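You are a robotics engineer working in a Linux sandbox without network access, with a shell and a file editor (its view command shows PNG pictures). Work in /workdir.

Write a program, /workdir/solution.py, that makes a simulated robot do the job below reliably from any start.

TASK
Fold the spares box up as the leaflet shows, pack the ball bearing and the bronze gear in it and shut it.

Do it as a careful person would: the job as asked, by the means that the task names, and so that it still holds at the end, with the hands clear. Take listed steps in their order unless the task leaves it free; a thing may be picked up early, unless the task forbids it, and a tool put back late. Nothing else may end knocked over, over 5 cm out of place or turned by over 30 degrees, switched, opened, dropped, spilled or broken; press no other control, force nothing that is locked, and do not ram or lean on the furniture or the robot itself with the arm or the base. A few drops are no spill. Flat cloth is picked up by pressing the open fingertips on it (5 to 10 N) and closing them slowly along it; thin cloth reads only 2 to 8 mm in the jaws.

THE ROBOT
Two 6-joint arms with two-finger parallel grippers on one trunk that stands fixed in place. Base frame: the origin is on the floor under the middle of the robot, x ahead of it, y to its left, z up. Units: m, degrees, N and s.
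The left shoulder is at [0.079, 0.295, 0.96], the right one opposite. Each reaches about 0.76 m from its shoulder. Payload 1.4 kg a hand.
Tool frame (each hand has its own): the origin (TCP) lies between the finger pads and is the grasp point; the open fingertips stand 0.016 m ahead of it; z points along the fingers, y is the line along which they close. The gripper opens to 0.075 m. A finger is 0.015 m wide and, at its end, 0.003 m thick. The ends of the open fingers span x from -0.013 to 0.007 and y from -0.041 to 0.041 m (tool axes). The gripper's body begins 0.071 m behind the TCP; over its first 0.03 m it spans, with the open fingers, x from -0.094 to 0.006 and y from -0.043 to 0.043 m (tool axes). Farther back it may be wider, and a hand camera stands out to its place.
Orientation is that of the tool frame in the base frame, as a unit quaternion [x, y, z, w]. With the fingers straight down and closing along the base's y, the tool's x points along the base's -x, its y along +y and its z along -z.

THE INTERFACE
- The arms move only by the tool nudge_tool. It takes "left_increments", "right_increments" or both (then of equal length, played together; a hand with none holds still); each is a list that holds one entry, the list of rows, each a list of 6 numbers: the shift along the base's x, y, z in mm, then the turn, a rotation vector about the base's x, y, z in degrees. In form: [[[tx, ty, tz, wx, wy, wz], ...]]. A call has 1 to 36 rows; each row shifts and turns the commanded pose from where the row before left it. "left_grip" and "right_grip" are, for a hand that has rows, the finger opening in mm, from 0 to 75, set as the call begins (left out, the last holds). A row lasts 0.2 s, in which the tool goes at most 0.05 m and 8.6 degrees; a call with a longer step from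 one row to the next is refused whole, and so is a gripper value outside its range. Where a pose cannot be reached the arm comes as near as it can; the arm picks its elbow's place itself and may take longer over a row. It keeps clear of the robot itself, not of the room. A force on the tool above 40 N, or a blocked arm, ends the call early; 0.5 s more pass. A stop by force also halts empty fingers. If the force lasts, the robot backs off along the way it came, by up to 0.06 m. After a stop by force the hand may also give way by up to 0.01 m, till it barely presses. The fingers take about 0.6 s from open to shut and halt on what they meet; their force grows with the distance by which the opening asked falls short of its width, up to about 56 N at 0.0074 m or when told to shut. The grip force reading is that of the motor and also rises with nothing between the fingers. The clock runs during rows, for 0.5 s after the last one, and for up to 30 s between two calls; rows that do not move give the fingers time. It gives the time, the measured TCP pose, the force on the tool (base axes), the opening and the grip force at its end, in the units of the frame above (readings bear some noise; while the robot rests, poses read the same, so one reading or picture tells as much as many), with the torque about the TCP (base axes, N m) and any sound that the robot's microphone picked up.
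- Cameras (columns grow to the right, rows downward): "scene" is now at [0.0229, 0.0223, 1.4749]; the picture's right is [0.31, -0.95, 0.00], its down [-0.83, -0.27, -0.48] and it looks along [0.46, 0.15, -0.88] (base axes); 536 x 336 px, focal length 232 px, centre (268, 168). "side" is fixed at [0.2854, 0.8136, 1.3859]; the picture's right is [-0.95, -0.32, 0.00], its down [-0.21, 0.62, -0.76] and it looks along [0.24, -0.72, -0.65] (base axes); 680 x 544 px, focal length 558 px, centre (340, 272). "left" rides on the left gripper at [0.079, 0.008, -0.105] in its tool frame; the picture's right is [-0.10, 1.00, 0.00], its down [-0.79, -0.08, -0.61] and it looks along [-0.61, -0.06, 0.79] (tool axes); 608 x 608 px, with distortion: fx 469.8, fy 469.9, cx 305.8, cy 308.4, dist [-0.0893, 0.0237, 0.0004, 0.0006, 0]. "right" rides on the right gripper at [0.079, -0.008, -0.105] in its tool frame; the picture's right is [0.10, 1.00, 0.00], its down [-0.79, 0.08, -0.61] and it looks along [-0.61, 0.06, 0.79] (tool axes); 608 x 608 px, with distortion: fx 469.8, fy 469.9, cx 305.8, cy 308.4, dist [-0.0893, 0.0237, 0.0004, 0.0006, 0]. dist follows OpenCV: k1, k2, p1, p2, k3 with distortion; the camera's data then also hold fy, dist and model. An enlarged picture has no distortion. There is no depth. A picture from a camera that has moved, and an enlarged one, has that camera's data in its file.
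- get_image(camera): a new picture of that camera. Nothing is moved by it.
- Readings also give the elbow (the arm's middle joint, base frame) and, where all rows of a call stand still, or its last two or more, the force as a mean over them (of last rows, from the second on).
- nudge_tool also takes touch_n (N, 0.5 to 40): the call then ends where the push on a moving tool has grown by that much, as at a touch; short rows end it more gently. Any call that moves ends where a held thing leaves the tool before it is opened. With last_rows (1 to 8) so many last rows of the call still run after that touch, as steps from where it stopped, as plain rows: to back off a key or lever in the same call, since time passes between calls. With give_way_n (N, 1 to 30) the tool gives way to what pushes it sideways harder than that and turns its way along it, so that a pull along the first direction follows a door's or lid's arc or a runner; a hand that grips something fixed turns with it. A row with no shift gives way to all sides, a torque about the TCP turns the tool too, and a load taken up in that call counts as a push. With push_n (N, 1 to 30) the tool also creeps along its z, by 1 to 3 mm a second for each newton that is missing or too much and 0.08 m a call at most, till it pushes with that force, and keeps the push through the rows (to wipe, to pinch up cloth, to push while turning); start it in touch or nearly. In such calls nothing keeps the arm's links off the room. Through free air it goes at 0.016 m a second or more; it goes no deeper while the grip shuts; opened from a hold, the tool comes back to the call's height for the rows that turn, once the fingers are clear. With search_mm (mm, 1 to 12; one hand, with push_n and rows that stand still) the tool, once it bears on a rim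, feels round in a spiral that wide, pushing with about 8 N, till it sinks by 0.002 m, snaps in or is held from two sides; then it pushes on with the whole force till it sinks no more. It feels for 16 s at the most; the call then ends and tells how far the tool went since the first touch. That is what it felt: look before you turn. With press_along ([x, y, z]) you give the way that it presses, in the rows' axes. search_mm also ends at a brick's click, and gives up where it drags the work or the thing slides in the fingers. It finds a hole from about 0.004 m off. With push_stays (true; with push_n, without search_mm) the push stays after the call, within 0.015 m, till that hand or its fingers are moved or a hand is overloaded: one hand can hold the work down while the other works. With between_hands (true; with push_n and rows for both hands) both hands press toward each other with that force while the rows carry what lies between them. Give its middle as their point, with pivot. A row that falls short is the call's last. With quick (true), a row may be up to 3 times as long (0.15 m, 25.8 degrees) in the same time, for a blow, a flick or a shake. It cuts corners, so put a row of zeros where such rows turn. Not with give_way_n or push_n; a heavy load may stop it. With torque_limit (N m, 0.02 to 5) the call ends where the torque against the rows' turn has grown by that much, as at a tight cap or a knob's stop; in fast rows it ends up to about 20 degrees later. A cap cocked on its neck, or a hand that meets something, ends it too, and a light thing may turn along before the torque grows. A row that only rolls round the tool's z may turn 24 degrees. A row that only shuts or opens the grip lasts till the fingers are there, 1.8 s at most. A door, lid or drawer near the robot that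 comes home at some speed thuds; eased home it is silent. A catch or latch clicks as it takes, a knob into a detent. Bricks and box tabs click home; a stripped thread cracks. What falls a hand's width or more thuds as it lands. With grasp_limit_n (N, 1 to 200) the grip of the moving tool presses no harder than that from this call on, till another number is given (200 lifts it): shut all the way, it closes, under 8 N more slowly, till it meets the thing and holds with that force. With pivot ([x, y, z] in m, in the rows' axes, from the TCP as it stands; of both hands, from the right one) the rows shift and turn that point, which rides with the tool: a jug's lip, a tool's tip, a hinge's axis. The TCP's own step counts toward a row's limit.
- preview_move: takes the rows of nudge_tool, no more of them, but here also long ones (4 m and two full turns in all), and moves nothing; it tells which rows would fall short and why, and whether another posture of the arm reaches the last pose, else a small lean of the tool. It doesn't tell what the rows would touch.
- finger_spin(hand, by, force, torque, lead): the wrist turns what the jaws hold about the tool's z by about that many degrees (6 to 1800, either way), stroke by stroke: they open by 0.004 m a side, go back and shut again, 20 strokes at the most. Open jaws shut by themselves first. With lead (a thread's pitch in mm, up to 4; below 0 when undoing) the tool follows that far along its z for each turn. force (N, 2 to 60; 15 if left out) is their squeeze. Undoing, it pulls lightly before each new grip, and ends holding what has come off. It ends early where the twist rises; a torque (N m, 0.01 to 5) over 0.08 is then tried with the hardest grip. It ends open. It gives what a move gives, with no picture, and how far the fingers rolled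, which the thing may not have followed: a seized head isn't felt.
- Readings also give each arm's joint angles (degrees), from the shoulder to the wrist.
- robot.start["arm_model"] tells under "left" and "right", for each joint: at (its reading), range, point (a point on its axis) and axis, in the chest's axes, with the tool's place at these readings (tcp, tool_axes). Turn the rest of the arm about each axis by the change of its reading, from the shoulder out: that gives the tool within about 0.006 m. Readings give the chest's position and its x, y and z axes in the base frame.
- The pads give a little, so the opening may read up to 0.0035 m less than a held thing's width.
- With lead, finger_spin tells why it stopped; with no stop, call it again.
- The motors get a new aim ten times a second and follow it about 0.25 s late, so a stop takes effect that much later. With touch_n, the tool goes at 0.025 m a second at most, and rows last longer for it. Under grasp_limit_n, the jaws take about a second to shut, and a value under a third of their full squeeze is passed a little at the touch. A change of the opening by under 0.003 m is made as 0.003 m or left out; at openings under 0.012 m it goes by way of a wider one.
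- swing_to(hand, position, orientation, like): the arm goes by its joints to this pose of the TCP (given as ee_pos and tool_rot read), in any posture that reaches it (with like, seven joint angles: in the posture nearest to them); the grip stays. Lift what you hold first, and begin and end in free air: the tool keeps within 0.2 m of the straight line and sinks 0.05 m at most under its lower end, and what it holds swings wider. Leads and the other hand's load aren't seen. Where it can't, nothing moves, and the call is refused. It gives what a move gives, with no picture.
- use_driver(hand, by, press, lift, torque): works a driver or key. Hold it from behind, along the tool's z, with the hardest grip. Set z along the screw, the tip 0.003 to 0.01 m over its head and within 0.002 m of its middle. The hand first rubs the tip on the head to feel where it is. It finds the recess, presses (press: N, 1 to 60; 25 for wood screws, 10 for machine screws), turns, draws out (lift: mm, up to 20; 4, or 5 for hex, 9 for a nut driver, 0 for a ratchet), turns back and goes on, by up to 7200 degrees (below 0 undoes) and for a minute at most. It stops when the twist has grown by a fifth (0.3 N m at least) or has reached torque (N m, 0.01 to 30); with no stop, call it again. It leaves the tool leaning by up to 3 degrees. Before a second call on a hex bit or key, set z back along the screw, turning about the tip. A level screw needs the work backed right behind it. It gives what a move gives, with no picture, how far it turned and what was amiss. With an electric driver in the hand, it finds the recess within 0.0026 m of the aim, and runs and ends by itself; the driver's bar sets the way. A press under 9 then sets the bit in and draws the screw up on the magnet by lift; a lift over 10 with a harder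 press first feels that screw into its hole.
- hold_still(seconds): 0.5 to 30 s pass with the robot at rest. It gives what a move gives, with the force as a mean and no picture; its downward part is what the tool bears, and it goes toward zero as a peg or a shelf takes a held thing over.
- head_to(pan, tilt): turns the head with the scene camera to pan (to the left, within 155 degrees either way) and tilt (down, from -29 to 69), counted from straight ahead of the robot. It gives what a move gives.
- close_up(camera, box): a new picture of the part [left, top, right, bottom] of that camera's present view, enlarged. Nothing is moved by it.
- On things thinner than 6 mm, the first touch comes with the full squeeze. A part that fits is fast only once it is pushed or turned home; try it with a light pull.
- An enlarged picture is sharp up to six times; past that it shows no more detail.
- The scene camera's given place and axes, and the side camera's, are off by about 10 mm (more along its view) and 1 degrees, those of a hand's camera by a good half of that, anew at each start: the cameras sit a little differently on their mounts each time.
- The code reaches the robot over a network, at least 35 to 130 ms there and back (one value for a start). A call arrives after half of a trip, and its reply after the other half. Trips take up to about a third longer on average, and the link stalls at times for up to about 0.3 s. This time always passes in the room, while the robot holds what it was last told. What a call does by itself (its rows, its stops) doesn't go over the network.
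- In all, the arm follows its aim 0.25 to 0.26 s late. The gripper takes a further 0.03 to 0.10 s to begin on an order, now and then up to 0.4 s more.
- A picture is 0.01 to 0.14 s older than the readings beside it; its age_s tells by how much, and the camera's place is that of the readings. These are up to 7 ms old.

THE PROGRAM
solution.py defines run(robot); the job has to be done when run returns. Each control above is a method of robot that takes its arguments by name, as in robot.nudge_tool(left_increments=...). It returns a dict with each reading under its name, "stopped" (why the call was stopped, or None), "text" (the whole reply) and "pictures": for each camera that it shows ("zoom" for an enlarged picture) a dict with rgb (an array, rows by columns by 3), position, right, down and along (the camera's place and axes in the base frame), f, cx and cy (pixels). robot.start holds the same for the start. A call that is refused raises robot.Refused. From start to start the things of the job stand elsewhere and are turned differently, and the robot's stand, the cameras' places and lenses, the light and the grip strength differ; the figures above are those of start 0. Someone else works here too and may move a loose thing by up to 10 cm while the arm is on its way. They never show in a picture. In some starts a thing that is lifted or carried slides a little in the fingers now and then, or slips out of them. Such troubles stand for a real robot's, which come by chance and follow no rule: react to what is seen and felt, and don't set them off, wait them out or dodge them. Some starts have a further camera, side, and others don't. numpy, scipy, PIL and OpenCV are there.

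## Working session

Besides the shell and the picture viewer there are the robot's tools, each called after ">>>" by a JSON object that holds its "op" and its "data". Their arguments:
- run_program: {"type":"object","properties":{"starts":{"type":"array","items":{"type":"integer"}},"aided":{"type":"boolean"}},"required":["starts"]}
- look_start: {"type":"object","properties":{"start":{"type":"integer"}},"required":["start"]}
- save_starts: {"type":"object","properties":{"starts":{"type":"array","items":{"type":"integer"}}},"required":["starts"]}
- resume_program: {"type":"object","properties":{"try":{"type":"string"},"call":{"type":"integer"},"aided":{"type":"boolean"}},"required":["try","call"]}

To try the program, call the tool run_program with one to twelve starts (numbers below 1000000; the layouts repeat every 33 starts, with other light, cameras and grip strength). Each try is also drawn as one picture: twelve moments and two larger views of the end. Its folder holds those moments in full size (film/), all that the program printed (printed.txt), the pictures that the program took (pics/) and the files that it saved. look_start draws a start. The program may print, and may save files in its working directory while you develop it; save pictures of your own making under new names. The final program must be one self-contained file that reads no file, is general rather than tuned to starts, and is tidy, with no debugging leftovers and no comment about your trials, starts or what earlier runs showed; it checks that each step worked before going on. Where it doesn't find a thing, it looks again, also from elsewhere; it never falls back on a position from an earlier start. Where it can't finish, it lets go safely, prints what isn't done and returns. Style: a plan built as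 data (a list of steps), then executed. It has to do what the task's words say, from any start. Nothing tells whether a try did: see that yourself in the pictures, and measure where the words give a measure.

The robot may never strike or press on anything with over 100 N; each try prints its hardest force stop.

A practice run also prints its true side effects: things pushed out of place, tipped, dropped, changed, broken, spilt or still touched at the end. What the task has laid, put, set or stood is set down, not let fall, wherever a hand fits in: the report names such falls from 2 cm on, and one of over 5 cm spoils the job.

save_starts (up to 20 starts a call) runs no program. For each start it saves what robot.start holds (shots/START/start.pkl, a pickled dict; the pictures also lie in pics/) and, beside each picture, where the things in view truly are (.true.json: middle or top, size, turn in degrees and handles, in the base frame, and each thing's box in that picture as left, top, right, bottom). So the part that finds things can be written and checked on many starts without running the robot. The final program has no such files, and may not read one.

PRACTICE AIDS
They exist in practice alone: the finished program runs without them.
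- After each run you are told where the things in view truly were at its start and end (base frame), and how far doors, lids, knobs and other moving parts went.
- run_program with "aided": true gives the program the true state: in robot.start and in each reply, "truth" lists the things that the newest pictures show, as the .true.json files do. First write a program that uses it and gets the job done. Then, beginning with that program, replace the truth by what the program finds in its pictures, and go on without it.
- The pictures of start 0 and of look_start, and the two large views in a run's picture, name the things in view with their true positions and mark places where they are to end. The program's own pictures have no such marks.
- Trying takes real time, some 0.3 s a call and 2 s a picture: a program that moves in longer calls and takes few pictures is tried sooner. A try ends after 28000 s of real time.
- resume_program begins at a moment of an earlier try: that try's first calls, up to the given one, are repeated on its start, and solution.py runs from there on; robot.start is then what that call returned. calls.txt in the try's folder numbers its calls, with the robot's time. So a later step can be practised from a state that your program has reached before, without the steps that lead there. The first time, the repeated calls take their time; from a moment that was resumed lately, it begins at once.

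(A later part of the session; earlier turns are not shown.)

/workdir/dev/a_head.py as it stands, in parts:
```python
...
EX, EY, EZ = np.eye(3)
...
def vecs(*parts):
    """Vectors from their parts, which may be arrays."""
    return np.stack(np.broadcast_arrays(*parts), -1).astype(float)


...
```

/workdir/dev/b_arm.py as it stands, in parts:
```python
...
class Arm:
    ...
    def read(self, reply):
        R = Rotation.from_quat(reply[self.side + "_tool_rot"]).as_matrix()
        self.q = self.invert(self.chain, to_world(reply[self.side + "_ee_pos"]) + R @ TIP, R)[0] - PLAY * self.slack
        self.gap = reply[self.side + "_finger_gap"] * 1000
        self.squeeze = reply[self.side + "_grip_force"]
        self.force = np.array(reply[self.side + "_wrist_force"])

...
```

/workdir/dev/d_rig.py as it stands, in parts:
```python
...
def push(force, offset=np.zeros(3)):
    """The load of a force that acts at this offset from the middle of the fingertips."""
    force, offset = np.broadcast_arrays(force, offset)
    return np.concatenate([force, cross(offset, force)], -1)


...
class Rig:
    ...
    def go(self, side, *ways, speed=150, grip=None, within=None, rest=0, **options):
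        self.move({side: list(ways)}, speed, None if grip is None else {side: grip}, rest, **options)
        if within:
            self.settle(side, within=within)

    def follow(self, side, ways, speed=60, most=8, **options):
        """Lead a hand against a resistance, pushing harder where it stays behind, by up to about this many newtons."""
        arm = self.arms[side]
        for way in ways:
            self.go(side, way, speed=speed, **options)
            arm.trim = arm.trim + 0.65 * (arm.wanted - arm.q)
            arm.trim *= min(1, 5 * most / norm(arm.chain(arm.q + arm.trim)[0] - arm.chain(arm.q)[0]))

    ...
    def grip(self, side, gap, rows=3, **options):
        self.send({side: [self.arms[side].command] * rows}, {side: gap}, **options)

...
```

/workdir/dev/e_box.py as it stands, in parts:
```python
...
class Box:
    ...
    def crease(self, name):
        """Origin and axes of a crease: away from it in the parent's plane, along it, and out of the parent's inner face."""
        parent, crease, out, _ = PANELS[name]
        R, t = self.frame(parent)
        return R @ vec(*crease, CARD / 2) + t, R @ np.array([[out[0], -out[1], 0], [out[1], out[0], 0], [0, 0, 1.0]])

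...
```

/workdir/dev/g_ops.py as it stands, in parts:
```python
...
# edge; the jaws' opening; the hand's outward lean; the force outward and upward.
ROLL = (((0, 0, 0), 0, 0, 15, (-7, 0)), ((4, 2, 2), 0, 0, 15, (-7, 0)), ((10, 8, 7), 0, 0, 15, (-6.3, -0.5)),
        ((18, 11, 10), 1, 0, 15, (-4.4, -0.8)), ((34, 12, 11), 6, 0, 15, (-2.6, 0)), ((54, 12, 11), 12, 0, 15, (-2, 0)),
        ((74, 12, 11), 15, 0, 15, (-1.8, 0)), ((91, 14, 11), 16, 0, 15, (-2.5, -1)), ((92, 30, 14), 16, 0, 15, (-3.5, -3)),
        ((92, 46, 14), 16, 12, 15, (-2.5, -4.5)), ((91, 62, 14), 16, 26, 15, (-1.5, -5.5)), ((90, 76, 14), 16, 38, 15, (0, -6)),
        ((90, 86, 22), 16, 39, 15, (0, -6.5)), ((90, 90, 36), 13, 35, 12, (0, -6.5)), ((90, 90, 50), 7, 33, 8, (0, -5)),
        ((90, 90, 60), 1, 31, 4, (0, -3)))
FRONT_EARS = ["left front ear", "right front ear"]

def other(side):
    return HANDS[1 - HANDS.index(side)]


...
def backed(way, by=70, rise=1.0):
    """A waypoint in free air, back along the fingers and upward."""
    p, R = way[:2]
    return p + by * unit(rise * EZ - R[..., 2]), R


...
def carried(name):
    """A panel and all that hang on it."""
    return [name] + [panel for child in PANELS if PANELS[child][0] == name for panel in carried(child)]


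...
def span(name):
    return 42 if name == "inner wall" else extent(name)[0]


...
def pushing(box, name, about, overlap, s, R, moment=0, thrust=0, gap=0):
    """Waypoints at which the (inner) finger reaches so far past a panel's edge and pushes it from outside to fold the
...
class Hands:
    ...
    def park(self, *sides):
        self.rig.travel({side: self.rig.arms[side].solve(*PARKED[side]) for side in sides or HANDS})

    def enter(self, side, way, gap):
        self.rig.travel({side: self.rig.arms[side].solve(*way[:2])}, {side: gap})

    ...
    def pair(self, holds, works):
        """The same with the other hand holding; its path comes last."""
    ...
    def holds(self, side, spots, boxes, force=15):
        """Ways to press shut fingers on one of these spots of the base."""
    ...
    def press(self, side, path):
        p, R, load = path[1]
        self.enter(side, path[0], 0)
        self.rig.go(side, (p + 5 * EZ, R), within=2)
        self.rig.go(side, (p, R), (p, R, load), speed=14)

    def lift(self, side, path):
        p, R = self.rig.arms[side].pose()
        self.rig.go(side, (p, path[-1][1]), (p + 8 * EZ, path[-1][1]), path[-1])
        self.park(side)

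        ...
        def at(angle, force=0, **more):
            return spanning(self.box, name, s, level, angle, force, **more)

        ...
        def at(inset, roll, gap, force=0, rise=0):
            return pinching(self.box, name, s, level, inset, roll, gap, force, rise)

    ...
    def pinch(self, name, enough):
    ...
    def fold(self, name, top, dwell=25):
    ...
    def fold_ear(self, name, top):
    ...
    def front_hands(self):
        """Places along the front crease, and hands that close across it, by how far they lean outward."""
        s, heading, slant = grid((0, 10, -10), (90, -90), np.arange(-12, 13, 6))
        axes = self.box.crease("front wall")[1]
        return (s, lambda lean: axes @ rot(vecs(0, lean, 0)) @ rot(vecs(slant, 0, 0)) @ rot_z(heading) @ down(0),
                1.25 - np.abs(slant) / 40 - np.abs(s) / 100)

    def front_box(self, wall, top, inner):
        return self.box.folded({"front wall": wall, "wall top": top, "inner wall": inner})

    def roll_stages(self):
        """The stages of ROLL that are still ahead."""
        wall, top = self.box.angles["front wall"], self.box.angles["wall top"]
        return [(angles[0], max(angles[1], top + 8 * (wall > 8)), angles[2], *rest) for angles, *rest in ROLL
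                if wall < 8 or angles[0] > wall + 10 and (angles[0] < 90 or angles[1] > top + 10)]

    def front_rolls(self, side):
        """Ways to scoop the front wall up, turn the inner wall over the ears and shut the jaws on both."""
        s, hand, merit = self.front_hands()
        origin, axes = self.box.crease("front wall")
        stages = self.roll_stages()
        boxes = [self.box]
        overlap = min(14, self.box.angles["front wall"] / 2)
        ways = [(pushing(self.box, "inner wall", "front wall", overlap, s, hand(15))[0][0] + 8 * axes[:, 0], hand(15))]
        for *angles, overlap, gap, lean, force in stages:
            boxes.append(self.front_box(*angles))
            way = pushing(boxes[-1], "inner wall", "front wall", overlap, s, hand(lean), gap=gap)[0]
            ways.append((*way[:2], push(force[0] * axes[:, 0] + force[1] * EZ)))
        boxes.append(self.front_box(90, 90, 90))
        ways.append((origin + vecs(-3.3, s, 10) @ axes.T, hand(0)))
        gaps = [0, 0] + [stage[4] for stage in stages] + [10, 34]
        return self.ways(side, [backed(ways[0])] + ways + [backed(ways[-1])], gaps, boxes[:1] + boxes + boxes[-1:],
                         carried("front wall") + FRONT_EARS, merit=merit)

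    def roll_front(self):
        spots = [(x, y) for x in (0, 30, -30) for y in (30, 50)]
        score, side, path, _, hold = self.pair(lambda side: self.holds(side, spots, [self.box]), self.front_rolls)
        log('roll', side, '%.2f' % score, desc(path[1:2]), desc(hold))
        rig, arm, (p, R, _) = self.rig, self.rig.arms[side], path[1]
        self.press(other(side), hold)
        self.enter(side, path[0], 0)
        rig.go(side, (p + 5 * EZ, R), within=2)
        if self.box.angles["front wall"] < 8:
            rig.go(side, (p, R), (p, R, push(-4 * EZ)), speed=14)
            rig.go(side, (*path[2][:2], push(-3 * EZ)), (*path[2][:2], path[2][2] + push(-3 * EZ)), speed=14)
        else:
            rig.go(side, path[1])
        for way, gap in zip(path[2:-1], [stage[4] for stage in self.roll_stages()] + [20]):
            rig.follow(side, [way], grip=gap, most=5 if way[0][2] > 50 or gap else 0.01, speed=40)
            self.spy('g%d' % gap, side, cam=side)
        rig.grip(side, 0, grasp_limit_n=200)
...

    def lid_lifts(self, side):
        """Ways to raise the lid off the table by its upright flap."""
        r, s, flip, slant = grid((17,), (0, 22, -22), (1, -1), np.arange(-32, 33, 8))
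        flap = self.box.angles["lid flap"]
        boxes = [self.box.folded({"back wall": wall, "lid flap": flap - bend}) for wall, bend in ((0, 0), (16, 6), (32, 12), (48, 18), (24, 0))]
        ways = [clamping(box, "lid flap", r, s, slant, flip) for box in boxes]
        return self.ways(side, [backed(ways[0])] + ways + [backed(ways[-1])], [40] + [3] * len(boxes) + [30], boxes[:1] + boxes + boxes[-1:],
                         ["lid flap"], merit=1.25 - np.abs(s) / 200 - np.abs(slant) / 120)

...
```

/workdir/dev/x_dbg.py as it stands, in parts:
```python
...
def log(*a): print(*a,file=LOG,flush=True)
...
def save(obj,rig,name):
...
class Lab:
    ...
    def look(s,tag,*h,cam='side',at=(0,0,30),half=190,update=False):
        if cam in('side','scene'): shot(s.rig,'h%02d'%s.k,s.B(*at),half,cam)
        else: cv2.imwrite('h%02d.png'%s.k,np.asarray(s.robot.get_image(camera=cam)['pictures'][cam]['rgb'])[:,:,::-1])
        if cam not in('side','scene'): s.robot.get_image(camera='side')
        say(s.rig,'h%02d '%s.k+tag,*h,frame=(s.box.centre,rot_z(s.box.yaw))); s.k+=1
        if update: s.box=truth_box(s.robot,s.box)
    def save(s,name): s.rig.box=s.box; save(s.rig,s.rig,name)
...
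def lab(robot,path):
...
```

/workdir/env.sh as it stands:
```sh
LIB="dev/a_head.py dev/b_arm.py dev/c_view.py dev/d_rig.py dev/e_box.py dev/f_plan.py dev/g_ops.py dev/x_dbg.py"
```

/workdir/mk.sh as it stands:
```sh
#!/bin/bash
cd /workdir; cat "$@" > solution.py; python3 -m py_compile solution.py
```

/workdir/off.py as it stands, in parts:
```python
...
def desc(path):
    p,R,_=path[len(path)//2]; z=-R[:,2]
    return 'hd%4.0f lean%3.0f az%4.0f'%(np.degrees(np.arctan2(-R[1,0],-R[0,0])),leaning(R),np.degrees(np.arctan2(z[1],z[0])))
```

```bash
cd /workdir; cat dev/e_box.py dev/f_plan.py dev/x_dbg.py dev/h9.py off.py
```

```text
# ---------------------------------------------------------------- the box

def mirrored(half):
    return half + [(-x, y) for x, y in half[::-1]]


# Panels of the flat blank: parent, a point on the crease, the direction away from the crease, and the outline.
PANELS = {
    "base": (None, (0, 0), (1, 0), mirrored([(76.4, -76.5), (76.4, 76.6)])),
    "front wall": ("base", (0, -76.5), (0, -1), mirrored([(78, -76.5), (78, -121.6)])),
    "wall top": ("front wall", (0, -121.6), (0, -1), mirrored([(73.5, -121.6), (73.5, -128.3)])),
    "inner wall": ("wall top", (0, -128.3), (0, -1), mirrored(
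        [(73.2, -128.3), (70.6, -170.2), (60, -170.2), (57, -173.2), (27, -173.2), (24, -170.2)])),
    "back wall": ("base", (0, 76.6), (0, 1), mirrored([(76, 76.6), (76, 121.6)])),
    "lid": ("back wall", (0, 121.6), (0, 1), mirrored([(72, 121.6), (72, 264.5)])),
    "lid flap": ("lid", (0, 264.5), (0, 1), mirrored([(66, 264.5), (55.1, 299)])),
}
for hand, way in (("right", 1), ("left", -1)):
    for name, parent, crease, out, shape in (
            ("side", "base", (76.4, 0), (1, 0), [(76.4, -73.2), (121.3, -73.2), (121.3, 73.2), (76.4, 73.2)]),
            ("front ear", hand + " side", (99.6, -73.2), (0, -1),
             [(79.9, -73.2), (79.9, -130.8), (109.5, -130.8), (119.3, -111), (119.3, -73.2)]),
            ("back ear", hand + " side", (99.6, 73.2), (0, 1),
             [(79.9, 73.2), (79.9, 124.9), (109.3, 124.9), (119.3, 104.9), (119.3, 73.2)]),
            ("lid wing", "lid", (72, 192), (1, 0),
             [(72, 127.6), (81.1, 130.1), (90.1, 137.8), (99.2, 150.4), (108.4, 168), (108.4, 242.7), (72, 256.2)])):
        PANELS[hand + " " + name] = (parent, (way * crease[0], crease[1]), (way * out[0], out[1]),
                                     [(way * x, y) for x, y in shape])


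class Box:
    """Where the box lies, and how far each crease is folded."""

    def __init__(self, centre, yaw, angles=None):
        self.centre, self.yaw = vec(centre[0], centre[1], 0), yaw
        self.angles = {name: 0.0 for name in PANELS} | (angles or {})

    def folded(self, angles):
        return Box(self.centre, self.yaw, self.angles | angles)

    def frame(self, name):
        """R, t that take a panel's points from the flat blank to the world."""
        parent, crease, out, _ = PANELS[name]
        if parent is None:
            return rot_z(self.yaw), self.centre
        R, t = self.frame(parent)
        turn, pivot = rot(self.angles[name] * vec(out[1], -out[0], 0)), vec(*crease, CARD / 2)
        return R @ turn, t + R @ (pivot - turn @ pivot)

    def at(self, name, *p):
        R, t = self.frame(name)
        return R @ vec(*p) + t

    def crease(self, name):
        """Origin and axes of a crease: away from it in the parent's plane, along it, and out of the parent's inner face."""
        parent, crease, out, _ = PANELS[name]
        R, t = self.frame(parent)
        return R @ vec(*crease, CARD / 2) + t, R @ np.array([[out[0], -out[1], 0], [out[1], out[0], 0], [0, 0, 1.0]])

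    def panel(self, name):
        """Origin and axes of a panel: away from its crease, along it, and out of its inner face."""
        origin, axes = self.crease(name)
        return origin, axes @ rot(-self.angles[name] * EY)

    def raised_points(self, names):
        """Points all over those of these panels that stand off the table."""
        points = [np.zeros((0, 3))]
        for name in names:
            R, t = self.frame(name)
            points.append(SURFACES[name] @ R.T + t)
        points = np.concatenate(points)
        return points[points[:, 2] > 2 * CARD]


def surface_points(outline, step=9):
    corners = np.array(outline, float)
    rim = [a + t * (b - a) for a, b in zip(corners, np.roll(corners, -1, 0))
           for t in np.linspace(0, 1, 1 + int(norm(b - a) / 6), endpoint=False)]
    low, high = corners.min(0), corners.max(0)
    inner = [(x, y) for x in np.arange(low[0] + step, high[0], 1.5 * step) for y in np.arange(low[1] + step, high[1], 1.5 * step)
             if cv2.pointPolygonTest(corners.astype(np.float32), (x, y), True) > 4]
    return np.array([(x, y, CARD / 2) for x, y in rim + inner])


def extent(name):
    """A panel's length from its crease, and its two ends along the crease."""
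    _, crease, out, outline = PANELS[name]
    corners = np.array(outline) - crease
    along = corners @ [-out[1], out[0]]
    return (corners @ out).max(), along.min(), along.max()


SURFACES = {name: surface_points(panel[3]) for name, panel in PANELS.items()}


# ---------------------------------------------------------------- choosing how to hold the hands

# A finger by height over its tip: where its sloping edge lies along the tool's x, and how thick it is.
FIN_HEIGHT, FIN_EDGE, FIN_THICK = np.array([(0, -5.5, 2.5), (16, -20, 6), (26, -30, 8), (36, -40, 12), (56, -62, 21), (71, -95, 27)]).T
FIN_FRONT = 6.5
PARKED = {"left": (vec(290, 330, 190), down(0, (-20, 0, 0))), "right": (vec(290, -330, 190), down(0, (-20, 0, 0)))}
HOLDS = np.array([down(heading, lean * vec(cosd(way), sind(way), 0)) for heading in range(0, 360, 15)
                  for lean in (0, 12, 24, 36, 48) for way in range(0, 360, 30) if lean or not way])

FINGER_SKIN = np.array([(x, way * np.interp(h, FIN_HEIGHT, FIN_THICK), -h) for h in range(0, 56, 3) for way in (-1, 1)
                        for x in np.linspace(FIN_FRONT, np.interp(h, FIN_HEIGHT, FIN_EDGE), 4 + h // 3)], np.float32)


def finger_points(gap=0, step=2):
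    """Points along the fingers' edges, from the middle of the fingertips in the tool's axes."""
    h = np.r_[0:30:step, 30:71:5]
    edge, thick = np.interp(h, FIN_HEIGHT, FIN_EDGE), np.interp(h, FIN_HEIGHT, FIN_THICK)
    return np.concatenate([vecs(x, way * (gap / 2 + thick), -h) for x in (FIN_FRONT, edge) for way in (-1, 1)])


def lowest(R, gap=0):
    """The hand's lowest point, from the middle of the fingertips."""
    points = finger_points(gap) @ inverse(R)
    weight = np.exp(points[..., 2].min(-1, keepdims=True) - points[..., 2]) ** 3
    return (points * weight[..., None]).sum(-2) / weight.sum(-1)[..., None]


def finger_distance(X, gap):
    x, y, h = X[..., 0], np.abs(X[..., 1]) - gap / 2, -X[..., 2]
    return np.max([x - FIN_FRONT, 0.74 * (np.interp(h, FIN_HEIGHT, FIN_EDGE) - x),
                   y - np.interp(h, FIN_HEIGHT, FIN_THICK), -y, -h, h - 71], 0)


def body_distance(X):
    return (np.abs(X - [-45, 0, -98]) - [53, 44, 27]).max(-1)


def distances(a, b):
    a, b = a.astype(np.float32), b.astype(np.float32)
    return np.sqrt(np.maximum(dot(a, a)[..., None] + dot(b, b) - 2 * a @ b.T, 0))


class Ways:
    """Possible paths of one hand, rated: 1 is ample room everywhere, below 0 won't do.

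    A path begins and ends in free air. p, R and load run over the paths and their waypoints; gaps and boxes give
    the opening and the box's state at each waypoint; the fingers may touch the panels named in touched."""

    def __init__(self, arm, room, p, R, load, gaps, boxes, touched, merit=1, keep=150):
        count, length = p.shape[:2]
        R, load = np.broadcast_to(R, (count, length, 3, 3)), np.broadcast_to(load, (count, length, 6))
        gaps, merit = np.broadcast_to(gaps, length), np.broadcast_to(merit, count)
        index = np.flatnonzero(merit > 0)
        index = index[arm.margin(arm.solve(p[index, length // 2], R[index, length // 2], 1)) > 0]
        q = arm.solve(p[index], R[index], 2)
        forced = q + arm.yielding(q, load[index])
        marks = [merit[index], (np.minimum(arm.margin(q), arm.margin(forced)).min(1) - 4) / 14,
                 (MOST_LAG - arm.lag(q, forced - q).max(1)) / 15]
        best = np.argsort(-np.min(marks, 0))[:8 * keep]
        best = best[np.min(marks, 0)[best] > -0.3]
        index, q, forced, marks = index[best], q[best], forced[best], [mark[best] for mark in marks]
        park = arm.solve(*PARKED[arm.side])
        entry = [park + t * (q[:, 0] - park) for t in (0.4, 0.6, 0.8)]
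        leaving = [park + t * (q[:, -1] - park) for t in (0.8, 0.6, 0.4)]
        stages = ([(posture, gaps[0], boxes[0], ()) for posture in entry]
                  + [(q[:, k], gaps[k], boxes[k], touched if 0 < k < length - 1 else ()) for k in range(length)]
                  + [(posture, gaps[-1], boxes[-1], ()) for posture in leaving])
        marks.append(np.min([self.clearance(arm, room, *stage) for stage in stages], 0))
        marks = np.minimum(marks, 1.3)
        score = marks.min(0) + 0.1 * marks.mean(0) - 0.1
        best = np.argsort(-score)[:keep]
        self.side, self.index, self.score, self.marks = arm.side, index[best], score[best], marks.T[best]
        self.p, self.R, self.load = p[self.index], R[self.index], load[self.index]
        self.balls = arm.balls(np.concatenate([q, forced[:, 1:-1], np.stack(entry[1:] + leaving[:2], 1)], 1)[best])

    @staticmethod
    def clearance(arm, room, q, gap, box, touched):
        p, R = arm.true_chain(q)[:2]
        balls = arm.balls(q) + (p - arm.chain(q)[0])[:, None]
        fingers = finger_points(gap)
        marks = [((balls[..., 2] - RADII).min(1) - 6) / 12, (room(balls) - RADII).min(1) / 20,
                 (p[:, 2] + (R[:, 2] @ fingers[fingers[:, 2] < -20].T).min(1) - 4) / 6]
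        for names, finger_room in (([n for n in PANELS if n not in touched], 2.5), (touched, -20)):
            points = box.raised_points(names)
            if len(points) and len(p):
                X = (points - p[:, None]).astype(np.float32) @ R.astype(np.float32)
                marks += [(finger_distance(X, gap).min(1) - finger_room) / 6, (body_distance(X).min(1) - 4) / 10,
                          ((distances(balls[:, 10:], points).min(2) - RADII[10:]).min(1) - 8) / 15]
        return np.min(marks, 0)

    def path(self, i):
        return list(zip(self.p[i], self.R[i], self.load[i]))


def best_pair(holder, worker):
    """The best paths of a hand that holds still and one that works: their rating and their numbers."""
    best = -9, 0, 0
    for i in range(len(holder.score)):
        rest = np.flatnonzero(worker.score > best[0])
        if holder.score[i] <= best[0] or not len(rest):
            break
        length = holder.p.shape[1]
        still = holder.balls[i, [length - 2, 2 * length - 3]].reshape(-1, 3)
        room = distances(worker.balls[rest], still) - np.tile(RADII, 2).astype(np.float32)
        room = ((room.min(3) - RADII).min((1, 2)) - 8) / 20
        score = np.minimum(np.minimum(room, worker.score[rest]), holder.score[i])
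        if score.max() > best[0]:
            best = score.max(), i, rest[score.argmax()]
    return best


import pickle, copy, os
np.set_printoptions(precision=1, suppress=True, linewidth=200)
LOG=open('log.txt','w')
def log(*a): print(*a,file=LOG,flush=True)
LOC={'spares box':(0,0),'spares box lid':(0,193.2),'spares box inner wall':(0,-150.8),'spares box front wall':(0,-99.1),'spares box back wall':(0,99.2),'spares box lid flap':(0,282.5),'spares box left side':(-99.2,0),'spares box right side':(99.2,0),'spares box wall top':(0,-125.1),'spares box left back ear':(-99,98.7),'spares box right back ear':(99,98.7),'spares box left front ear':(-99,-101.7),'spares box right front ear':(99,-101.7),'spares box left lid wing':(-89,196.2),'spares box right lid wing':(89,196.2)}
def truth_flat(truth):
    T={t['name']:t for t in truth}
    A=np.array([complex(*LOC[k]) for k in LOC if k in T]); B=np.array([complex(*T[k]['centre'][:2]) for k in LOC if k in T])*1000
    yaw=np.angle(((B-B.mean())*np.conj(A-A.mean())).sum()); c=B.mean()-A.mean()*np.exp(1j*yaw)
    return vec(c.real,c.imag,0),np.degrees(yaw)
SHORT={'right side':'RS','left side':'LS','right back ear':'RBE','left back ear':'LBE','right front ear':'RFE','left front ear':'LFE','front wall':'FW','wall top':'TOP','inner wall':'IW','back wall':'BW','lid':'LID','lid flap':'FLAP','right lid wing':'RW','left lid wing':'LW'}
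class Spy:
    """wraps robot: counts calls, keeps truth"""
    def __init__(s,robot,n=0): s.r=robot; s.start=robot.start; s.n=n; s.T={}; s.take(robot.start)
    def take(s,r):
        s.fresh=set()
        for t in r.get('truth') or []: s.T[t['name']]=t; s.fresh.add(t['name'])
        if 'clock' in r: s.clock=r['clock']
        for l in r['text'].split('\n'):
            if any(w in l.lower() for w in('sound','heard','click','thud','microph')): log('   ##',l)
    def __getattr__(s,name):
        def f(**kw):
            r=getattr(s.r,name)(**kw); s.n+=1; s.take(r)
            if r.get('stopped'): log('   ## STOPPED',r['stopped'])
            return r
        return f
    def state(s):
        o=[]
        b=s.T.get('spares box')
        if b: o.append('box %s %s%s%s'%(to_world(b['centre']).round().astype(int).tolist(),b['yaw'],' tilt %s'%b['tilt'] if b['tilt'] else '','' if 'spares box' in s.fresh else '?'))
        for k,v in SHORT.items():
            t=s.T.get('spares box '+k)
            if t and abs(t['now'])>0.5: o.append('%s %.0f%s'%(v,t['now'],'' if 'spares box '+k in s.fresh else '?'))
        return ' '.join(o)
def say(rig,tag,*sides,frame=None):
    o=[]
    for h in sides:
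        a=rig.arms[h]; p,R=a.pose(); e=p-a.goal[0] if a.goal else p*0
        if frame is not None: p=frame[1].T@(p-frame[0]); e=frame[1].T@e
        o.append('%s p%s e%s F%s g%.1f'%(h[0].upper(),p,e,a.force,a.gap))
    log('%3d %5.1f'%(rig.robot.n,rig.robot.clock),tag,*o,rig.robot.state())
def shot(rig,name,P=None,half=150,cam='side'):
    if P is None: p=rig.robot.get_image(camera=cam)['pictures'][cam]
    else:
        v=rig.side if cam=='side' else rig.scene
        u,w=v.project(P); H,W=v.rgb.shape[:2]; hw=half*v.f[0]/((P-v.p)@v.R[:,2]); hh=hw*H/W
        u=np.clip(u,hw,W-hw); w=np.clip(w,hh,H-hh)
        p=rig.robot.close_up(camera=cam,box=[int(u-hw),int(w-hh),int(u+hw),int(w+hh)])['pictures']['zoom']
    cv2.imwrite(name+'.png',np.asarray(p['rgb'])[:,:,::-1]); return p
def save(obj,rig,name):
    r=rig.robot; rig.robot=None
    def strip(o): return o
    import io
    class P(pickle.Pickler):
        def reducer_override(s,o):
            if type(o).__name__ in CLASSES and not isinstance(o,type): return (list,(),None,iter(['@',type(o).__name__,o.__dict__]))
            return NotImplemented
    with open(name+'.pkl','wb') as f: P(f).dump((obj,r.n,r.T))
    rig.robot=r; log('== saved',name,'at call',r.n)
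CLASSES=('Arm','View','Rig','Box','Job')
def load(path,robot):
    obj,n,T=pickle.load(open(path,'rb')); memo={}
    def fix(o):
        if isinstance(o,list) and len(o)==3 and isinstance(o[0],str) and o[0]=='@':
            if id(o) not in memo:
                c=globals()[o[1]]; x=c.__new__(c); memo[id(o)]=x; x.__dict__.update(fix(o[2]))
            return memo[id(o)]
        if isinstance(o,dict): return {k:fix(v) for k,v in o.items()}
        if isinstance(o,list): return [fix(v) for v in o]
        if isinstance(o,tuple): return tuple(fix(v) for v in o)
        return o
    spy=Spy(robot,n); spy.T={**T,**spy.T}
    return fix(obj),spy
def truth_box(spy,old=None):
    """Box from the newest truth"""
    T=spy.T; ang={k:T['spares box '+k]['now'] for k in PANELS if 'spares box '+k in T}
    b=Box((0,0),0,ang); A=[];B=[]
    for k in PANELS:
        n='spares box'+('' if k=='base' else ' '+k)
        if n in spy.fresh:
            x,y=LOC[n]; p=b.at(k,x,y,1.5); A.append(complex(*p[:2])); B.append(complex(*T[n]['centre'][:2])*1000)
    A=np.array(A);B=np.array(B)
    if len(A)<4: return old
    yaw=np.angle(((B-B.mean())*np.conj(A-A.mean())).sum()); c=B.mean()-A.mean()*np.exp(1j*yaw)
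    return Box((c.real,c.imag),np.degrees(yaw),ang)
class Lab:
    def __init__(s,robot,path):
        s.rig,s.robot=load('/workdir/runs/'+path+'.pkl',robot); s.rig.robot=s.robot; s.k=0
        for a in s.rig.arms.values():
            if a.goal and len(a.goal[2])==3: a.goal=(*a.goal[:2],push(a.goal[2]))
            if not hasattr(a,'trim'): a.trim=np.zeros(6)
            if not hasattr(a,'give'): a.give=np.zeros(6)
            if a.tips_seen: a.tips_seen[0].rgb=a.tips_seen[0].smooth=None
        s.box=getattr(s.rig,'box',None) or Box(s.rig.c,s.rig.yaw)
    def B(s,*p): return s.box.at('base',*p)
    def D(s,*p): return rot_z(s.box.yaw)@vec(*p)
    def look(s,tag,*h,cam='side',at=(0,0,30),half=190,update=False):
        if cam in('side','scene'): shot(s.rig,'h%02d'%s.k,s.B(*at),half,cam)
        else: cv2.imwrite('h%02d.png'%s.k,np.asarray(s.robot.get_image(camera=cam)['pictures'][cam]['rgb'])[:,:,::-1])
        if cam not in('side','scene'): s.robot.get_image(camera='side')
        say(s.rig,'h%02d '%s.k+tag,*h,frame=(s.box.centre,rot_z(s.box.yaw))); s.k+=1
        if update: s.box=truth_box(s.robot,s.box)
    def save(s,name): s.rig.box=s.box; save(s.rig,s.rig,name)
    def resync(s,n):
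        """use an older pickle at a later call: put the commands at known places"""
        s.robot.n=n; r=s.robot.hold_still(seconds=0.5); s.rig.note(r)
        for h,a in s.rig.arms.items():
            p=np.array(r[h+'_ee_pos'])+[0,0,0.005]; r2=s.robot.swing_to(hand=h,position=p.tolist(),orientation=list(r[h+'_tool_rot'])); s.rig.note(r2)
            R=Rotation.from_quat(r[h+'_tool_rot']).as_matrix()
            a.command=a.invert(a.chain,to_world(p)+R@TIP,R)[0]; a.wanted=a.q.copy(); a.offset=a.command-a.q; a.goal=None
        s.robot.get_image(camera='side'); s.box=truth_box(s.robot,s.box)
def tipforce(arm):
    """force at the tips from joint deflection, assuming a point contact"""
    p,R,axes,points=arm.chain(arm.q); J=cross(axes,p-points); w=1/(STIFFNESS*arm.friction(arm.q))
    return np.linalg.lstsq(J*w[:,None],(arm.command-arm.q-arm.sag)*STIFFNESS*w,rcond=None)[0]
def desc(path):
    p,R=path[len(path)//2][:2]; z=-R[:,2]
    return 'hd%4.0f lean%3.0f az%4.0f'%(np.degrees(np.arctan2(-R[1,0],-R[0,0])),leaning(R),np.degrees(np.arctan2(z[1],z[0])))
def lab(robot,path):
    L=Lab(robot,path); H=Hands(L.rig,L.box); H.spy=L.look
    def see(tag):
        L.robot.get_image(camera='scene'); f=set(L.robot.fresh)
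        for cam in ('side','left','right'):
            if sum('spares box '+k in f for k in SHORT)<14 and cam in L.robot.start.get('pictures',{cam:0})|{'side':0,'left':0,'right':0}: L.robot.get_image(camera=cam); f|=L.robot.fresh
        L.robot.fresh=f; L.box=H.box=truth_box(L.robot,L.box); log(L.robot.n,'%.0f'%L.robot.clock,tag,L.robot.state())
    H.see=see
    return L,H,see
DEBUG=0
DEBUG=1
def run(robot):
    L,H,see=lab(robot,'067_start6/ears')
    see('start')
    try:
        for n in('left side','right side'): H.fold(n,97,1); see('folded')
        L.save('upright')
        H.roll_front(); see('rolled')
        L.save('rolled'); L.look('p')
    except Exception as e:
        import traceback; log('FAILED',traceback.format_exc()[-400:]); L.look('f')
"""offline: load a saved rig for IK checks"""
import sys,os
os.chdir('/tmp')
src=''.join(open('/workdir/'+f).read() for f in open('/workdir/env.sh').read().split('"')[1].split())
exec(src)
class Dummy:
    start={'text':''}
def rig_of(path):
    return load('/workdir/runs/'+path+'.pkl',Dummy())[0]
def desc(path):
    p,R,_=path[len(path)//2]; z=-R[:,2]
    return 'hd%4.0f lean%3.0f az%4.0f'%(np.degrees(np.arctan2(-R[1,0],-R[0,0])),leaning(R),np.degrees(np.arctan2(z[1],z[0])))
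```

```bash
cd /workdir; ./L 45; sed -n 292,303p dev/g_ops.py
```

```text
/workdir/runs/068_start6
676 1692 start box [420, 59, 2] 15.0 RS 77? LS 80 RBE 96 LBE 97 RFE 98? LFE 96
fold left side right 1.02 hd 122 lean 24 az-120 hd -75 lean 12 az  90
684 1713.9 h00 before R p[-96.4   7.4  31.3] e[-0.3  0.7 -0.3] F[-0.4 -1.1  0.5] g0.0 box [420, 59, 1] 15.0 RS 77 LS 80 RBE 96 LBE 97 RFE 98 LFE 96
687 1715.8 h01 push R p[-83.1   7.3  34.2] e[-4.3  1.1 -1.8] F[-2.7 -2.5  0.2] g0.0 box [420, 59, 1] 15.0 RS 77 LS 88 RBE 96 LBE 97 RFE 98 LFE 96
690 1717.2 h02 push R p[-81.4   7.1  34.3] e[-3.5  0.9 -1.8] F[-2.6 -1.8  0.8] g0.0 box [420, 59, 1] 15.0 RS 77 LS 90 RBE 96 LBE 97 RFE 98 LFE 96
694 1720.2 h03 dwelt R p[-80.3   7.1  34.5] e[-2.4  0.9 -1.6] F[-3.  -1.7  0.2] g0.0 box [420, 59, 1] 15.0 RS 77 LS 92 RBE 96 LBE 97 RFE 98 LFE 96
702 1736 folded box [420, 59, 1] 15.0 RS 77? LS 86 RBE 96 LBE 97 RFE 98? LFE 96
fold right side left 1.03 hd-105 lean 12 az  90 hd 105 lean 12 az-150
714 1763.6 h04 before L p[104.8   8.6  29.3] e[-0.5  0.4 -1. ] F[-0.9  0.9  1.7] g0.0 box [420, 59, 1] 15.0 RS 77 LS 86 RBE 96 LBE 97 RFE 98 LFE 96
717 1765.7 h05 push L p[89.8  6.6 35.9] e[ 4.5 -0.3  0.7] F[ 3.4 -0.8  0. ] g0.0 box [420, 59, 1] 15.0 RS 86 LS 86 RBE 96 LBE 97 RFE 98 LFE 96
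720 1767.2 h06 push L p[85.   6.4 36.1] e[ 3.3  0.  -0. ] F[ 4.  -0.9 -1.2] g0.0 box [420, 59, 1] 15.0 RS 92 LS 86 RBE 96 LBE 97 RFE 98 LFE 96
724 1770.2 h07 dwelt L p[84.7  6.2 36.2] e[ 3.  -0.1  0.1] F[ 5.  -1.5 -1.4] g0.0 box [420, 59, 1] 15.0 RS 92 LS 86 RBE 96 LBE 97 RFE 98 LFE 96
732 1786 folded box [420, 59, 1] 15.0 RS 85? LS 86 RBE 96 LBE 97 RFE 98? LFE 96
== saved upright at call 732
roll right 0.75 hd  13 lean 16 az -97 hd  30 lean 12 az 120
742 1806.7 h08 g0 R p[   6.8 -171.3    2.6] e[ 0.5 -2.3  1. ] F[ 1.4 -8.6 -1.6] g0.0 box [420, 59, 1] 15.0 RS 85 LS 86 RBE 96 LBE 97 RFE 98 LFE 96
745 1808.3 h09 g0 R p[   7.  -170.6   12.7] e[ 0.8 -2.   1.7] F[ 2.9 -6.9 -0.4] g0.0 box [420, 59, 1] 15.0 RS 85 LS 86 RBE 96 LBE 97 RFE 98 LFE 96 FW 4 TOP 3 IW 2
748 1810.2 h10 g0 R p[   5.1 -130.1   34.9] e[-1.1 34.6  5.8] F[ 0.  -0.2 -0.2] g0.0 box [420, 59, 1] 15.0 RS 85 LS 86 RBE 96 LBE 97 RFE 98 LFE 96 IW 1
751 1811.9 h11 g0 R p[   3.9 -132.2   47.5] e[-2.2 28.4  3.2] F[-0.3 -0.6 -1.3] g0.0 box [420, 59, 1] 15.0 RS 85 LS 86 RBE 96 LBE 97 RFE 98 LFE 96 IW 1
754 1813.8 h12 g0 R p[   2.  -129.9   63.9] e[-0.  15.4  2.6] F[ 0.2 -1.1 -1.6] g0.0 box [420, 59, 1] 15.0 RS 85 LS 86 RBE 96 LBE 97 RFE 98 LFE 96 IW 1
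757 1815.8 h13 g0 R p[   3.2 -117.3   75.3] e[1.8 1.9 1.3] F[-0.7 -0.7 -0.6] g0.0 box [420, 59, 1] 15.0 RS 85 LS 86 RBE 96 LBE 97 RFE 98 LFE 96 IW 1
760 1817.9 h14 g0 R p[  2.3 -90.5  79.8] e[ 0.5 -0.6 -0.6] F[-2.7 -2.  -0.3] g0.0 box [420, 59, 1] 15.0 RS 85 LS 86 RBE 96 LBE 97 RFE 98 LFE 96 IW 1
763 1820.0 h15 g0 R p[  3.1 -63.5  76.6] e[ 0.2  1.5 -3.4] F[-3.9 -2.1 -0.1] g0.0 box [420, 59, 1] 15.0 RS 85 LS 86 RBE 96 LBE 97 RFE 98 LFE 96 IW 1
766 1821.7 h16 g0 R p[  1.8 -48.7  67.1] e[-1.7  4.4 -7.3] F[-3.6 -2.2  0.3] g0.0 box [420, 59, 1] 15.0 RS 85 LS 86 RBE 96 LBE 97 RFE 98 LFE 96 IW 1
769 1823.4 h17 g12 R p[  0.8 -59.4  52.2] e[ -3.   -5.4 -12. ] F[0.1 0.3 0.4] g12.2 box [420, 59, 1] 15.0 RS 85 LS 86 RBE 96 LBE 97 RFE 98 LFE 96 IW 1
772 1825.0 h18 g26 R p[  3.5 -68.3  47. ] e[ -0.4 -10.8  -7.2] F[ 0.  -0.2  0.9] g25.8 box [420, 59, 1] 15.0 RS 85 LS 86 RBE 96 LBE 97 RFE 98 LFE 96 IW 1
775 1826.7 h19 g38 R p[  2.5 -75.9  38.6] e[ -1.3 -13.7  -6.9] F[0.3 0.5 1. ] g38.0 box [420, 59, 1] 15.0 RS 85 LS 86 RBE 96 LBE 97 RFE 98 LFE 96 IW 1
778 1828.4 h20 g39 R p[  5.1 -74.4  31.7] e[  1.7 -11.5  -4.2] F[ 0.5 -0.7  0.6] g38.0 box [420, 59, 1] 15.0 RS 85 LS 86 RBE 96 LBE 97 RFE 98 LFE 96 IW 1
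781 1830.1 h21 g35 R p[  0.7 -57.8  25.4] e[-2.2  4.2 -1.8] F[-4.4 -2.2 -0.1] g35.0 box [420, 59, 1] 15.0 RS 85 LS 86 RBE 96 LBE 97 RFE 98 LFE 96 IW 1
784 1831.7 h22 g33 R p[  3.7 -58.5  22.7] e[1.3 3.4 4.4] F[-3.5 -2.5  0.2] g31.9 box [420, 59, 1] 15.0 RS 85 LS 86 RBE 96 LBE 97 RFE 98 LFE 96 IW 1
787 1833.4 h23 g31 R p[  4.7 -59.2  19.4] e[3.2 4.1 9.1] F[-3.7 -3.2  0.3] g31.9 box [420, 59, 1] 15.0 RS 85 LS 86 RBE 96 LBE 97 RFE 98 LFE 96 IW 1
790 1835.1 h24 g20 R p[  3.6 -68.8  23.4] e[ 3.6  4.4 11.9] F[-4.  -1.9 -0.6] g20.1 box [420, 59, 1] 15.0 RS 85 LS 86 RBE 96 LBE 97 RFE 98 LFE 96 IW 1
793 1836.5 h25 shut R p[  2.7 -68.4  23.5] e[ 2.7  4.8 12. ] F[-1.1 -0.7  0.1] g0.0 box [420, 59, 1] 15.0 RS 85 LS 86 RBE 96 LBE 97 RFE 98 LFE 96 IW 1
802 1851 rolled box [420, 59, 2] 15.0 RS 85? LS 86 RBE 96 LBE 97 RFE 98? LFE 96 IW 1
== saved rolled at call 802
803 1850.9 h26 p box [420, 59, 2] 15.0 RS 85? LS 86 RBE 96 LBE 97 RFE 98? LFE 96 IW 1

        inset, _, gap, start = stages[0]
        rig.go(side, at(inset + 1, 0, gap + 7, rise=span(name) * sind(start) + 10), grip=gap + 7)
        rig.go(side, at(inset + 1, 0, gap + 7, rise=4), within=1.5)
        t = []
        try:
            rig.go(side, at(inset + 1, 0, gap + 7), at(inset + 1, 0, gap + 7, 18), speed=12)
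            rig.go(side, at(inset, 0, gap + 2, 18), grip=gap + 2)
            if start < 40:
                self.tighten(side, 1.5, 2)
            more = min(arm.opening - gap, 0) if start < 40 else 0; t = ['%.0f: want %.1f g%.1f S%.0f' % (start, gap, arm.gap, arm.squeeze)]
            for inset, roll, gap, angle in stages[1:]:
```

```bash
cd /workdir; cp dev/g_ops.py dev_old2/g_ops_scoop.py; python3 - <<'E'
import re
s=open('dev/g_ops.py').read()
a=s.index('ROLL = ('); b=s.index('FRONT_EARS =')
s=s[:a]+'''ROLL = (((9, 10, 9), 9, 0, 22, (-3, 1)), ((21, 11, 10), 11, 0, 20, (-2.8, 0.5)), ((36, 12, 11), 13, 0, 17, (-2.3, 0)),
        ((54, 12, 11), 15, 0, 15, (-2, 0)),
        ((74, 12, 11), 16, 0, 15, (-1.8, 0)), ((91, 14, 11), 16, 0, 15, (-2.5, -1)), ((92, 30, 14), 16, 0, 15, (-3.5, -3)),
        ((92, 46, 14), 16, 12, 15, (-2.5, -4.5)), ((91, 62, 14), 16, 26, 15, (-1.5, -5.5)), ((90, 76, 14), 16, 38, 15, (0, -6)),
        ((90, 86, 22), 16, 39, 15, (0, -6.5)), ((90, 90, 36), 13, 35, 12, (0, -6.5)), ((90, 90, 50), 7, 33, 8, (0, -5)),
        ((90, 90, 60), 1, 31, 4, (0, -3)))
'''+s[b:]
a=s.index('    def roll_stages'); b=s.index('    def lid_lifts')
s=s[:a]+'''    def roll_stages(self):
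        """The stages of ROLL that are still ahead."""
        wall, top, inner = [self.box.angles[name] for name in carried("front wall")]
        stages = [(angles[0], max(angles[1], top + 9), max(angles[2], inner + 6), *rest) for angles, *rest in ROLL if angles[0] > wall + 6]
        return [stage for stage, after in zip(stages, stages[1:] + [(0, 0, 0)]) if stage[0] < 90 or stage[1:3] != after[1:3]]

    def front_rolls(self, side):
        """Ways to push the front wall up, turn the inner wall over the ears and shut the jaws on both."""
        s, hand, merit = self.front_hands()
        origin, axes = self.box.crease("front wall")
        stages = self.roll_stages()
        boxes = [self.box]
        overlap = min(14, self.box.at("inner wall", 0, -170, 0)[2] - 2)
        ways = [(pushing(self.box, "inner wall", "front wall", overlap, s, hand(22))[0][0] + 7 * axes[:, 0], hand(22))]
        for *angles, overlap, gap, lean, force in stages:
            boxes.append(self.front_box(*angles))
            way = pushing(boxes[-1], "inner wall", "front wall", overlap, s, hand(lean), gap=gap)[0]
            ways.append((*way[:2], push(force[0] * axes[:, 0] + force[1] * EZ)))
        boxes.append(self.front_box(90, 90, 90))
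        ways.append((origin + vecs(-3.3, s, 10) @ axes.T, hand(0)))
        gaps = [0, 0] + [stage[4] for stage in stages] + [10, 34]
        return self.ways(side, [backed(ways[0])] + ways + [backed(ways[-1])], gaps, boxes[:1] + boxes + boxes[-1:],
                         carried("front wall") + FRONT_EARS, merit=merit)

    def roll_front(self):
        spots = [(x, y) for x in (0, 30, -30) for y in (30, 50)]
        score, side, path, _, hold = self.pair(lambda side: self.holds(side, spots, [self.box]), self.front_rolls)
        log('roll', side, '%.2f' % score, desc(path[1:2]), desc(hold))
        rig, arm, (p, R, _) = self.rig, self.rig.arms[side], path[1]
        self.press(other(side), hold)
        self.enter(side, path[0], 0)
        rig.go(side, (p + 5 * EZ, R), within=2)
        rig.go(side, path[1], within=1.5)
        rig.go(side, (p - 10 * self.box.crease("front wall")[1][:, 0], R, push(-2 * self.box.crease("front wall")[1][:, 0])), speed=20)
        self.spy('under', side, cam=side)
        for way, gap in zip(path[2:-1], [stage[4] for stage in self.roll_stages()] + [20]):
            rig.follow(side, [way], grip=gap, most=5 if way[0][2] > 50 or gap else 1, speed=40)
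            self.spy('g%d' % gap, side, cam=side)
        rig.grip(side, 0, grasp_limit_n=200)
        self.spy('shut', side, cam=side)
        arm.trim = np.zeros(6)
        rig.grip(side, 34)
        rig.go(side, path[-1])
        self.park(side)
        self.lift(other(side), hold)

'''+s[b:]
open('dev/g_ops.py','w').write(s)
E
cat > dev/h9.py <<'E'
DEBUG=1
def run(robot):
    L,H,see=lab(robot,'067_start6/sides')
    see('start')
    try:
        H.spy=lambda *a,**k: None
        H.pinch('wall top',lambda: H.box.at('inner wall',0,-170,0)[2]>10); L.save('top')
        for n in ('left front ear','right front ear','left back ear','right back ear'):
            H.fold_ear(n,148); see('ear')
        for n in('left side','right side'): H.fold(n,97,1); see('folded')
        L.save('upright')
        H.spy=L.look
        H.roll_front(); see('rolled')
        L.save('rolled'); L.look('p')
    except Exception as e:
        import traceback; log('FAILED',traceback.format_exc()[-400:]); L.look('f')
E
. ./env.sh; ./mk.sh $LIB dev/h9.py; grep -E "sides|ear " runs/067_start6/log.txt | cut -c1-200 | head -20
```

```text
== saved sides at call 532
ear left back ear left 1.08 hd  72 lean 24 az 120 hd 105 lean  0 az-180
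564 1508 ear box [420, 59, 2] 15.0 RS 84? LS 80 RBE -6 LBE 97 RFE -6? LFE -10
ear right back ear left 0.84 hd -49 lean 48 az  90 hd -45 lean  0 az-180
600 1568 ear box [420, 59, 2] 15.0 RS 74? LS 80 RBE 96 LBE 97 RFE -6? LFE -10
ear left front ear right 1.08 hd -58 lean 24 az -90 hd  -0 lean  0 az-180
634 1628 ear box [420, 59, 1] 15.0 RS 74? LS 80 RBE 96 LBE 97 RFE -6? LFE 96
ear right front ear right 0.76 hd  -5 lean 36 az-120 hd  15 lean  0 az-180
672 1691 ear box [420, 59, 2] 15.0 RS 77? LS 80 RBE 96 LBE 97 RFE 98? LFE 96
```

>>> {"op": "resume_program", "data": {"try": "067_start6", "call": 532, "aided": true}}

```text
start 6: the program ran to its end; ended at 1469 s after 21 calls; force stops 0; side effects: spares box inner is still touched; picture: runs/069_start6/film.png
truly, at the start (base frame, m): spares box middle [0.448, 0.044, 0.741], turned -16.0 degrees; ball bearing middle [0.58, -0.178, 0.749], turned -97.0 degrees; spares box inside top [0.449, 0.046, 0.743], turned -16.0 degrees; bronze gear middle [0.361, -0.182, 0.748], turned 30.0 degrees; spares box left side middle [0.353, 0.072, 0.741], turned to 0.0 degrees (shut 90.0, open 0.0); spares box left back ear middle [0.382, 0.167, 0.741], turned to 0.0 degrees (shut 90.0, open 0.0); spares box inner wall middle [0.406, -0.101, 0.741], turned to 0.0 degrees (shut 90.0, open 0.0); spares box left front ear middle [0.325, -0.026, 0.741], turned to -0.0 degrees (shut 90.0, open 0.0); spares box wall top middle [0.413, -0.076, 0.741], turned to -0.0 degrees (shut 90.0, open 0.0); spares box front wall middle [0.42, -0.051, 0.741], turned to -0.0 degrees (shut 90.0, open 0.0); spares box back wall middle [0.477, 0.139, 0.741], turned to -0.0 degrees (shut 90.0, open 0.0); spares box left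 lid wing middle [0.419, 0.257, 0.741], turned to 0.0 degrees (shut 90.0, open 0.0); spares box right front ear middle [0.515, -0.082, 0.741], turned to -0.0 degrees (shut 90.0, open 0.0); spares box lid middle [0.503, 0.229, 0.741], turned to 0.0 degrees (shut 90.0, open 0.0); spares box right side middle [0.544, 0.016, 0.741], turned to 0.0 degrees (shut 90.0, open 0.0); spares box right back ear middle [0.571, 0.111, 0.741], turned to 0.0 degrees (shut 90.0, open 0.0)
truly, at the end (base frame, m): spares box middle [0.425, 0.069, 0.742], turned 16.0 degrees; ball bearing middle [0.58, -0.178, 0.749], turned -97.0 degrees; spares box inside top [0.424, 0.071, 0.743], turned 16.0 degrees; bronze gear middle [0.361, -0.182, 0.748], turned 30.0 degrees; spares box inner wall middle [0.466, -0.076, 0.741], turned to 0.7 degrees (shut 90.0, open 0.0); spares box wall top middle [0.459, -0.051, 0.741], turned to -0.5 degrees (shut 90.0, open 0.0); spares box front wall middle [0.452, -0.026, 0.742], turned to -0.2 degrees (shut 90.0, open 0.0); spares box left front ear middle [0.373, -0.051, 0.764], turned to -9.9 degrees (shut 90.0, open 0.0); spares box right front ear middle [0.531, -0.006, 0.764], turned to -5.8 degrees (shut 90.0, open 0.0); spares box left side middle [0.35, 0.048, 0.764], turned to 86.0 degrees (shut 90.0, open 0.0); spares box right side middle [0.5, 0.091, 0.764], turned to 84.2 degrees (shut 90.0, open 0.0); spares box lid flap middle [0.347, 0.341, 0.742], turned to 0.0 degrees (shut 90.0, open 0.0); spares box left lid wing middle [0.285, 0.234, 0.742], turned to 0.0 degrees (shut 90.0, open 0.0); spares box lid middle [0.372, 0.255, 0.742], turned to -0.0 degrees (shut 90.0, open 0.0); spares box back wall middle [0.398, 0.165, 0.742], turned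 to 0.0 degrees (shut 90.0, open 0.0); spares box left back ear middle [0.318, 0.141, 0.764], turned to -9.9 degrees (shut 90.0, open 0.0)
truly, parts that move: spares box left side turns from 90 (shut) to 0 (open) degrees: 0 at the start, 0 to 144.6 on the way, 86 at the end; spares box left back ear turns from 90 (shut) to 0 (open) degrees: 0 at the start, -23.7 to 0 on the way, -9.9 at the end; spares box inner wall turns from 90 (shut) to 0 (open) degrees: 0 at the start, 0 to 0.7 on the way, 0.7 at the end; spares box left front ear turns from 90 (shut) to 0 (open) degrees: -0 at the start, -23.7 to -0 on the way, -9.9 at the end; spares box wall top turns from 90 (shut) to 0 (open) degrees: -0 at the start, -0.5 to -0 on the way, -0.5 at the end; spares box front wall turns from 90 (shut) to 0 (open) degrees: -0 at the start, -0.2 to 0.2 on the way, -0.2 at the end; spares box back wall turns from 90 (shut) to 0 (open) degrees: -0 at the start, -0 to 0.2 on the way, 0 at the end; spares box left lid wing turns from 90 (shut) to 0 (open) degrees: 0 at the start, 0 to 0 on the way, 0 at the end
```

```bash
cd /workdir; ./L 60 | sed 's/box \[420, 59, .\] 15.0//'
```

```text
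/workdir/runs/069_start6
536 1446 start  RS 84? LS 86 RBE -6 LBE -10 RFE -6? LFE -10
pinch wall top right 44 0.89 hd  12 lean 24 az -95
FAILED  in send
    reply = self.robot.nudge_tool(**call, **options)
  File "solution.py", line 1376, in f
    r=getattr(s.r,name)(**kw); s.n+=1; s.take(r)
    return self._answer()
           ~~~~~~~~~~~~^^
Refused: -0.4499999999999824 is not a number from 0 to 75

552 1469.1 h00 f box [425, 69, 2] 16.0 RS 84 LS 86 RBE -6? LBE -10 RFE -6 LFE -10 IW 1
```

```bash
cd /workdir; sed -i 's/    return 42 if name == "inner wall" else extent(name)\[0\]/    return {"inner wall": 42, "wall top": 48.7}.get(name, extent(name)[0])/' dev/g_ops.py; . ./env.sh; ./mk.sh $LIB dev/h9.py
```

```text
(no output)
```

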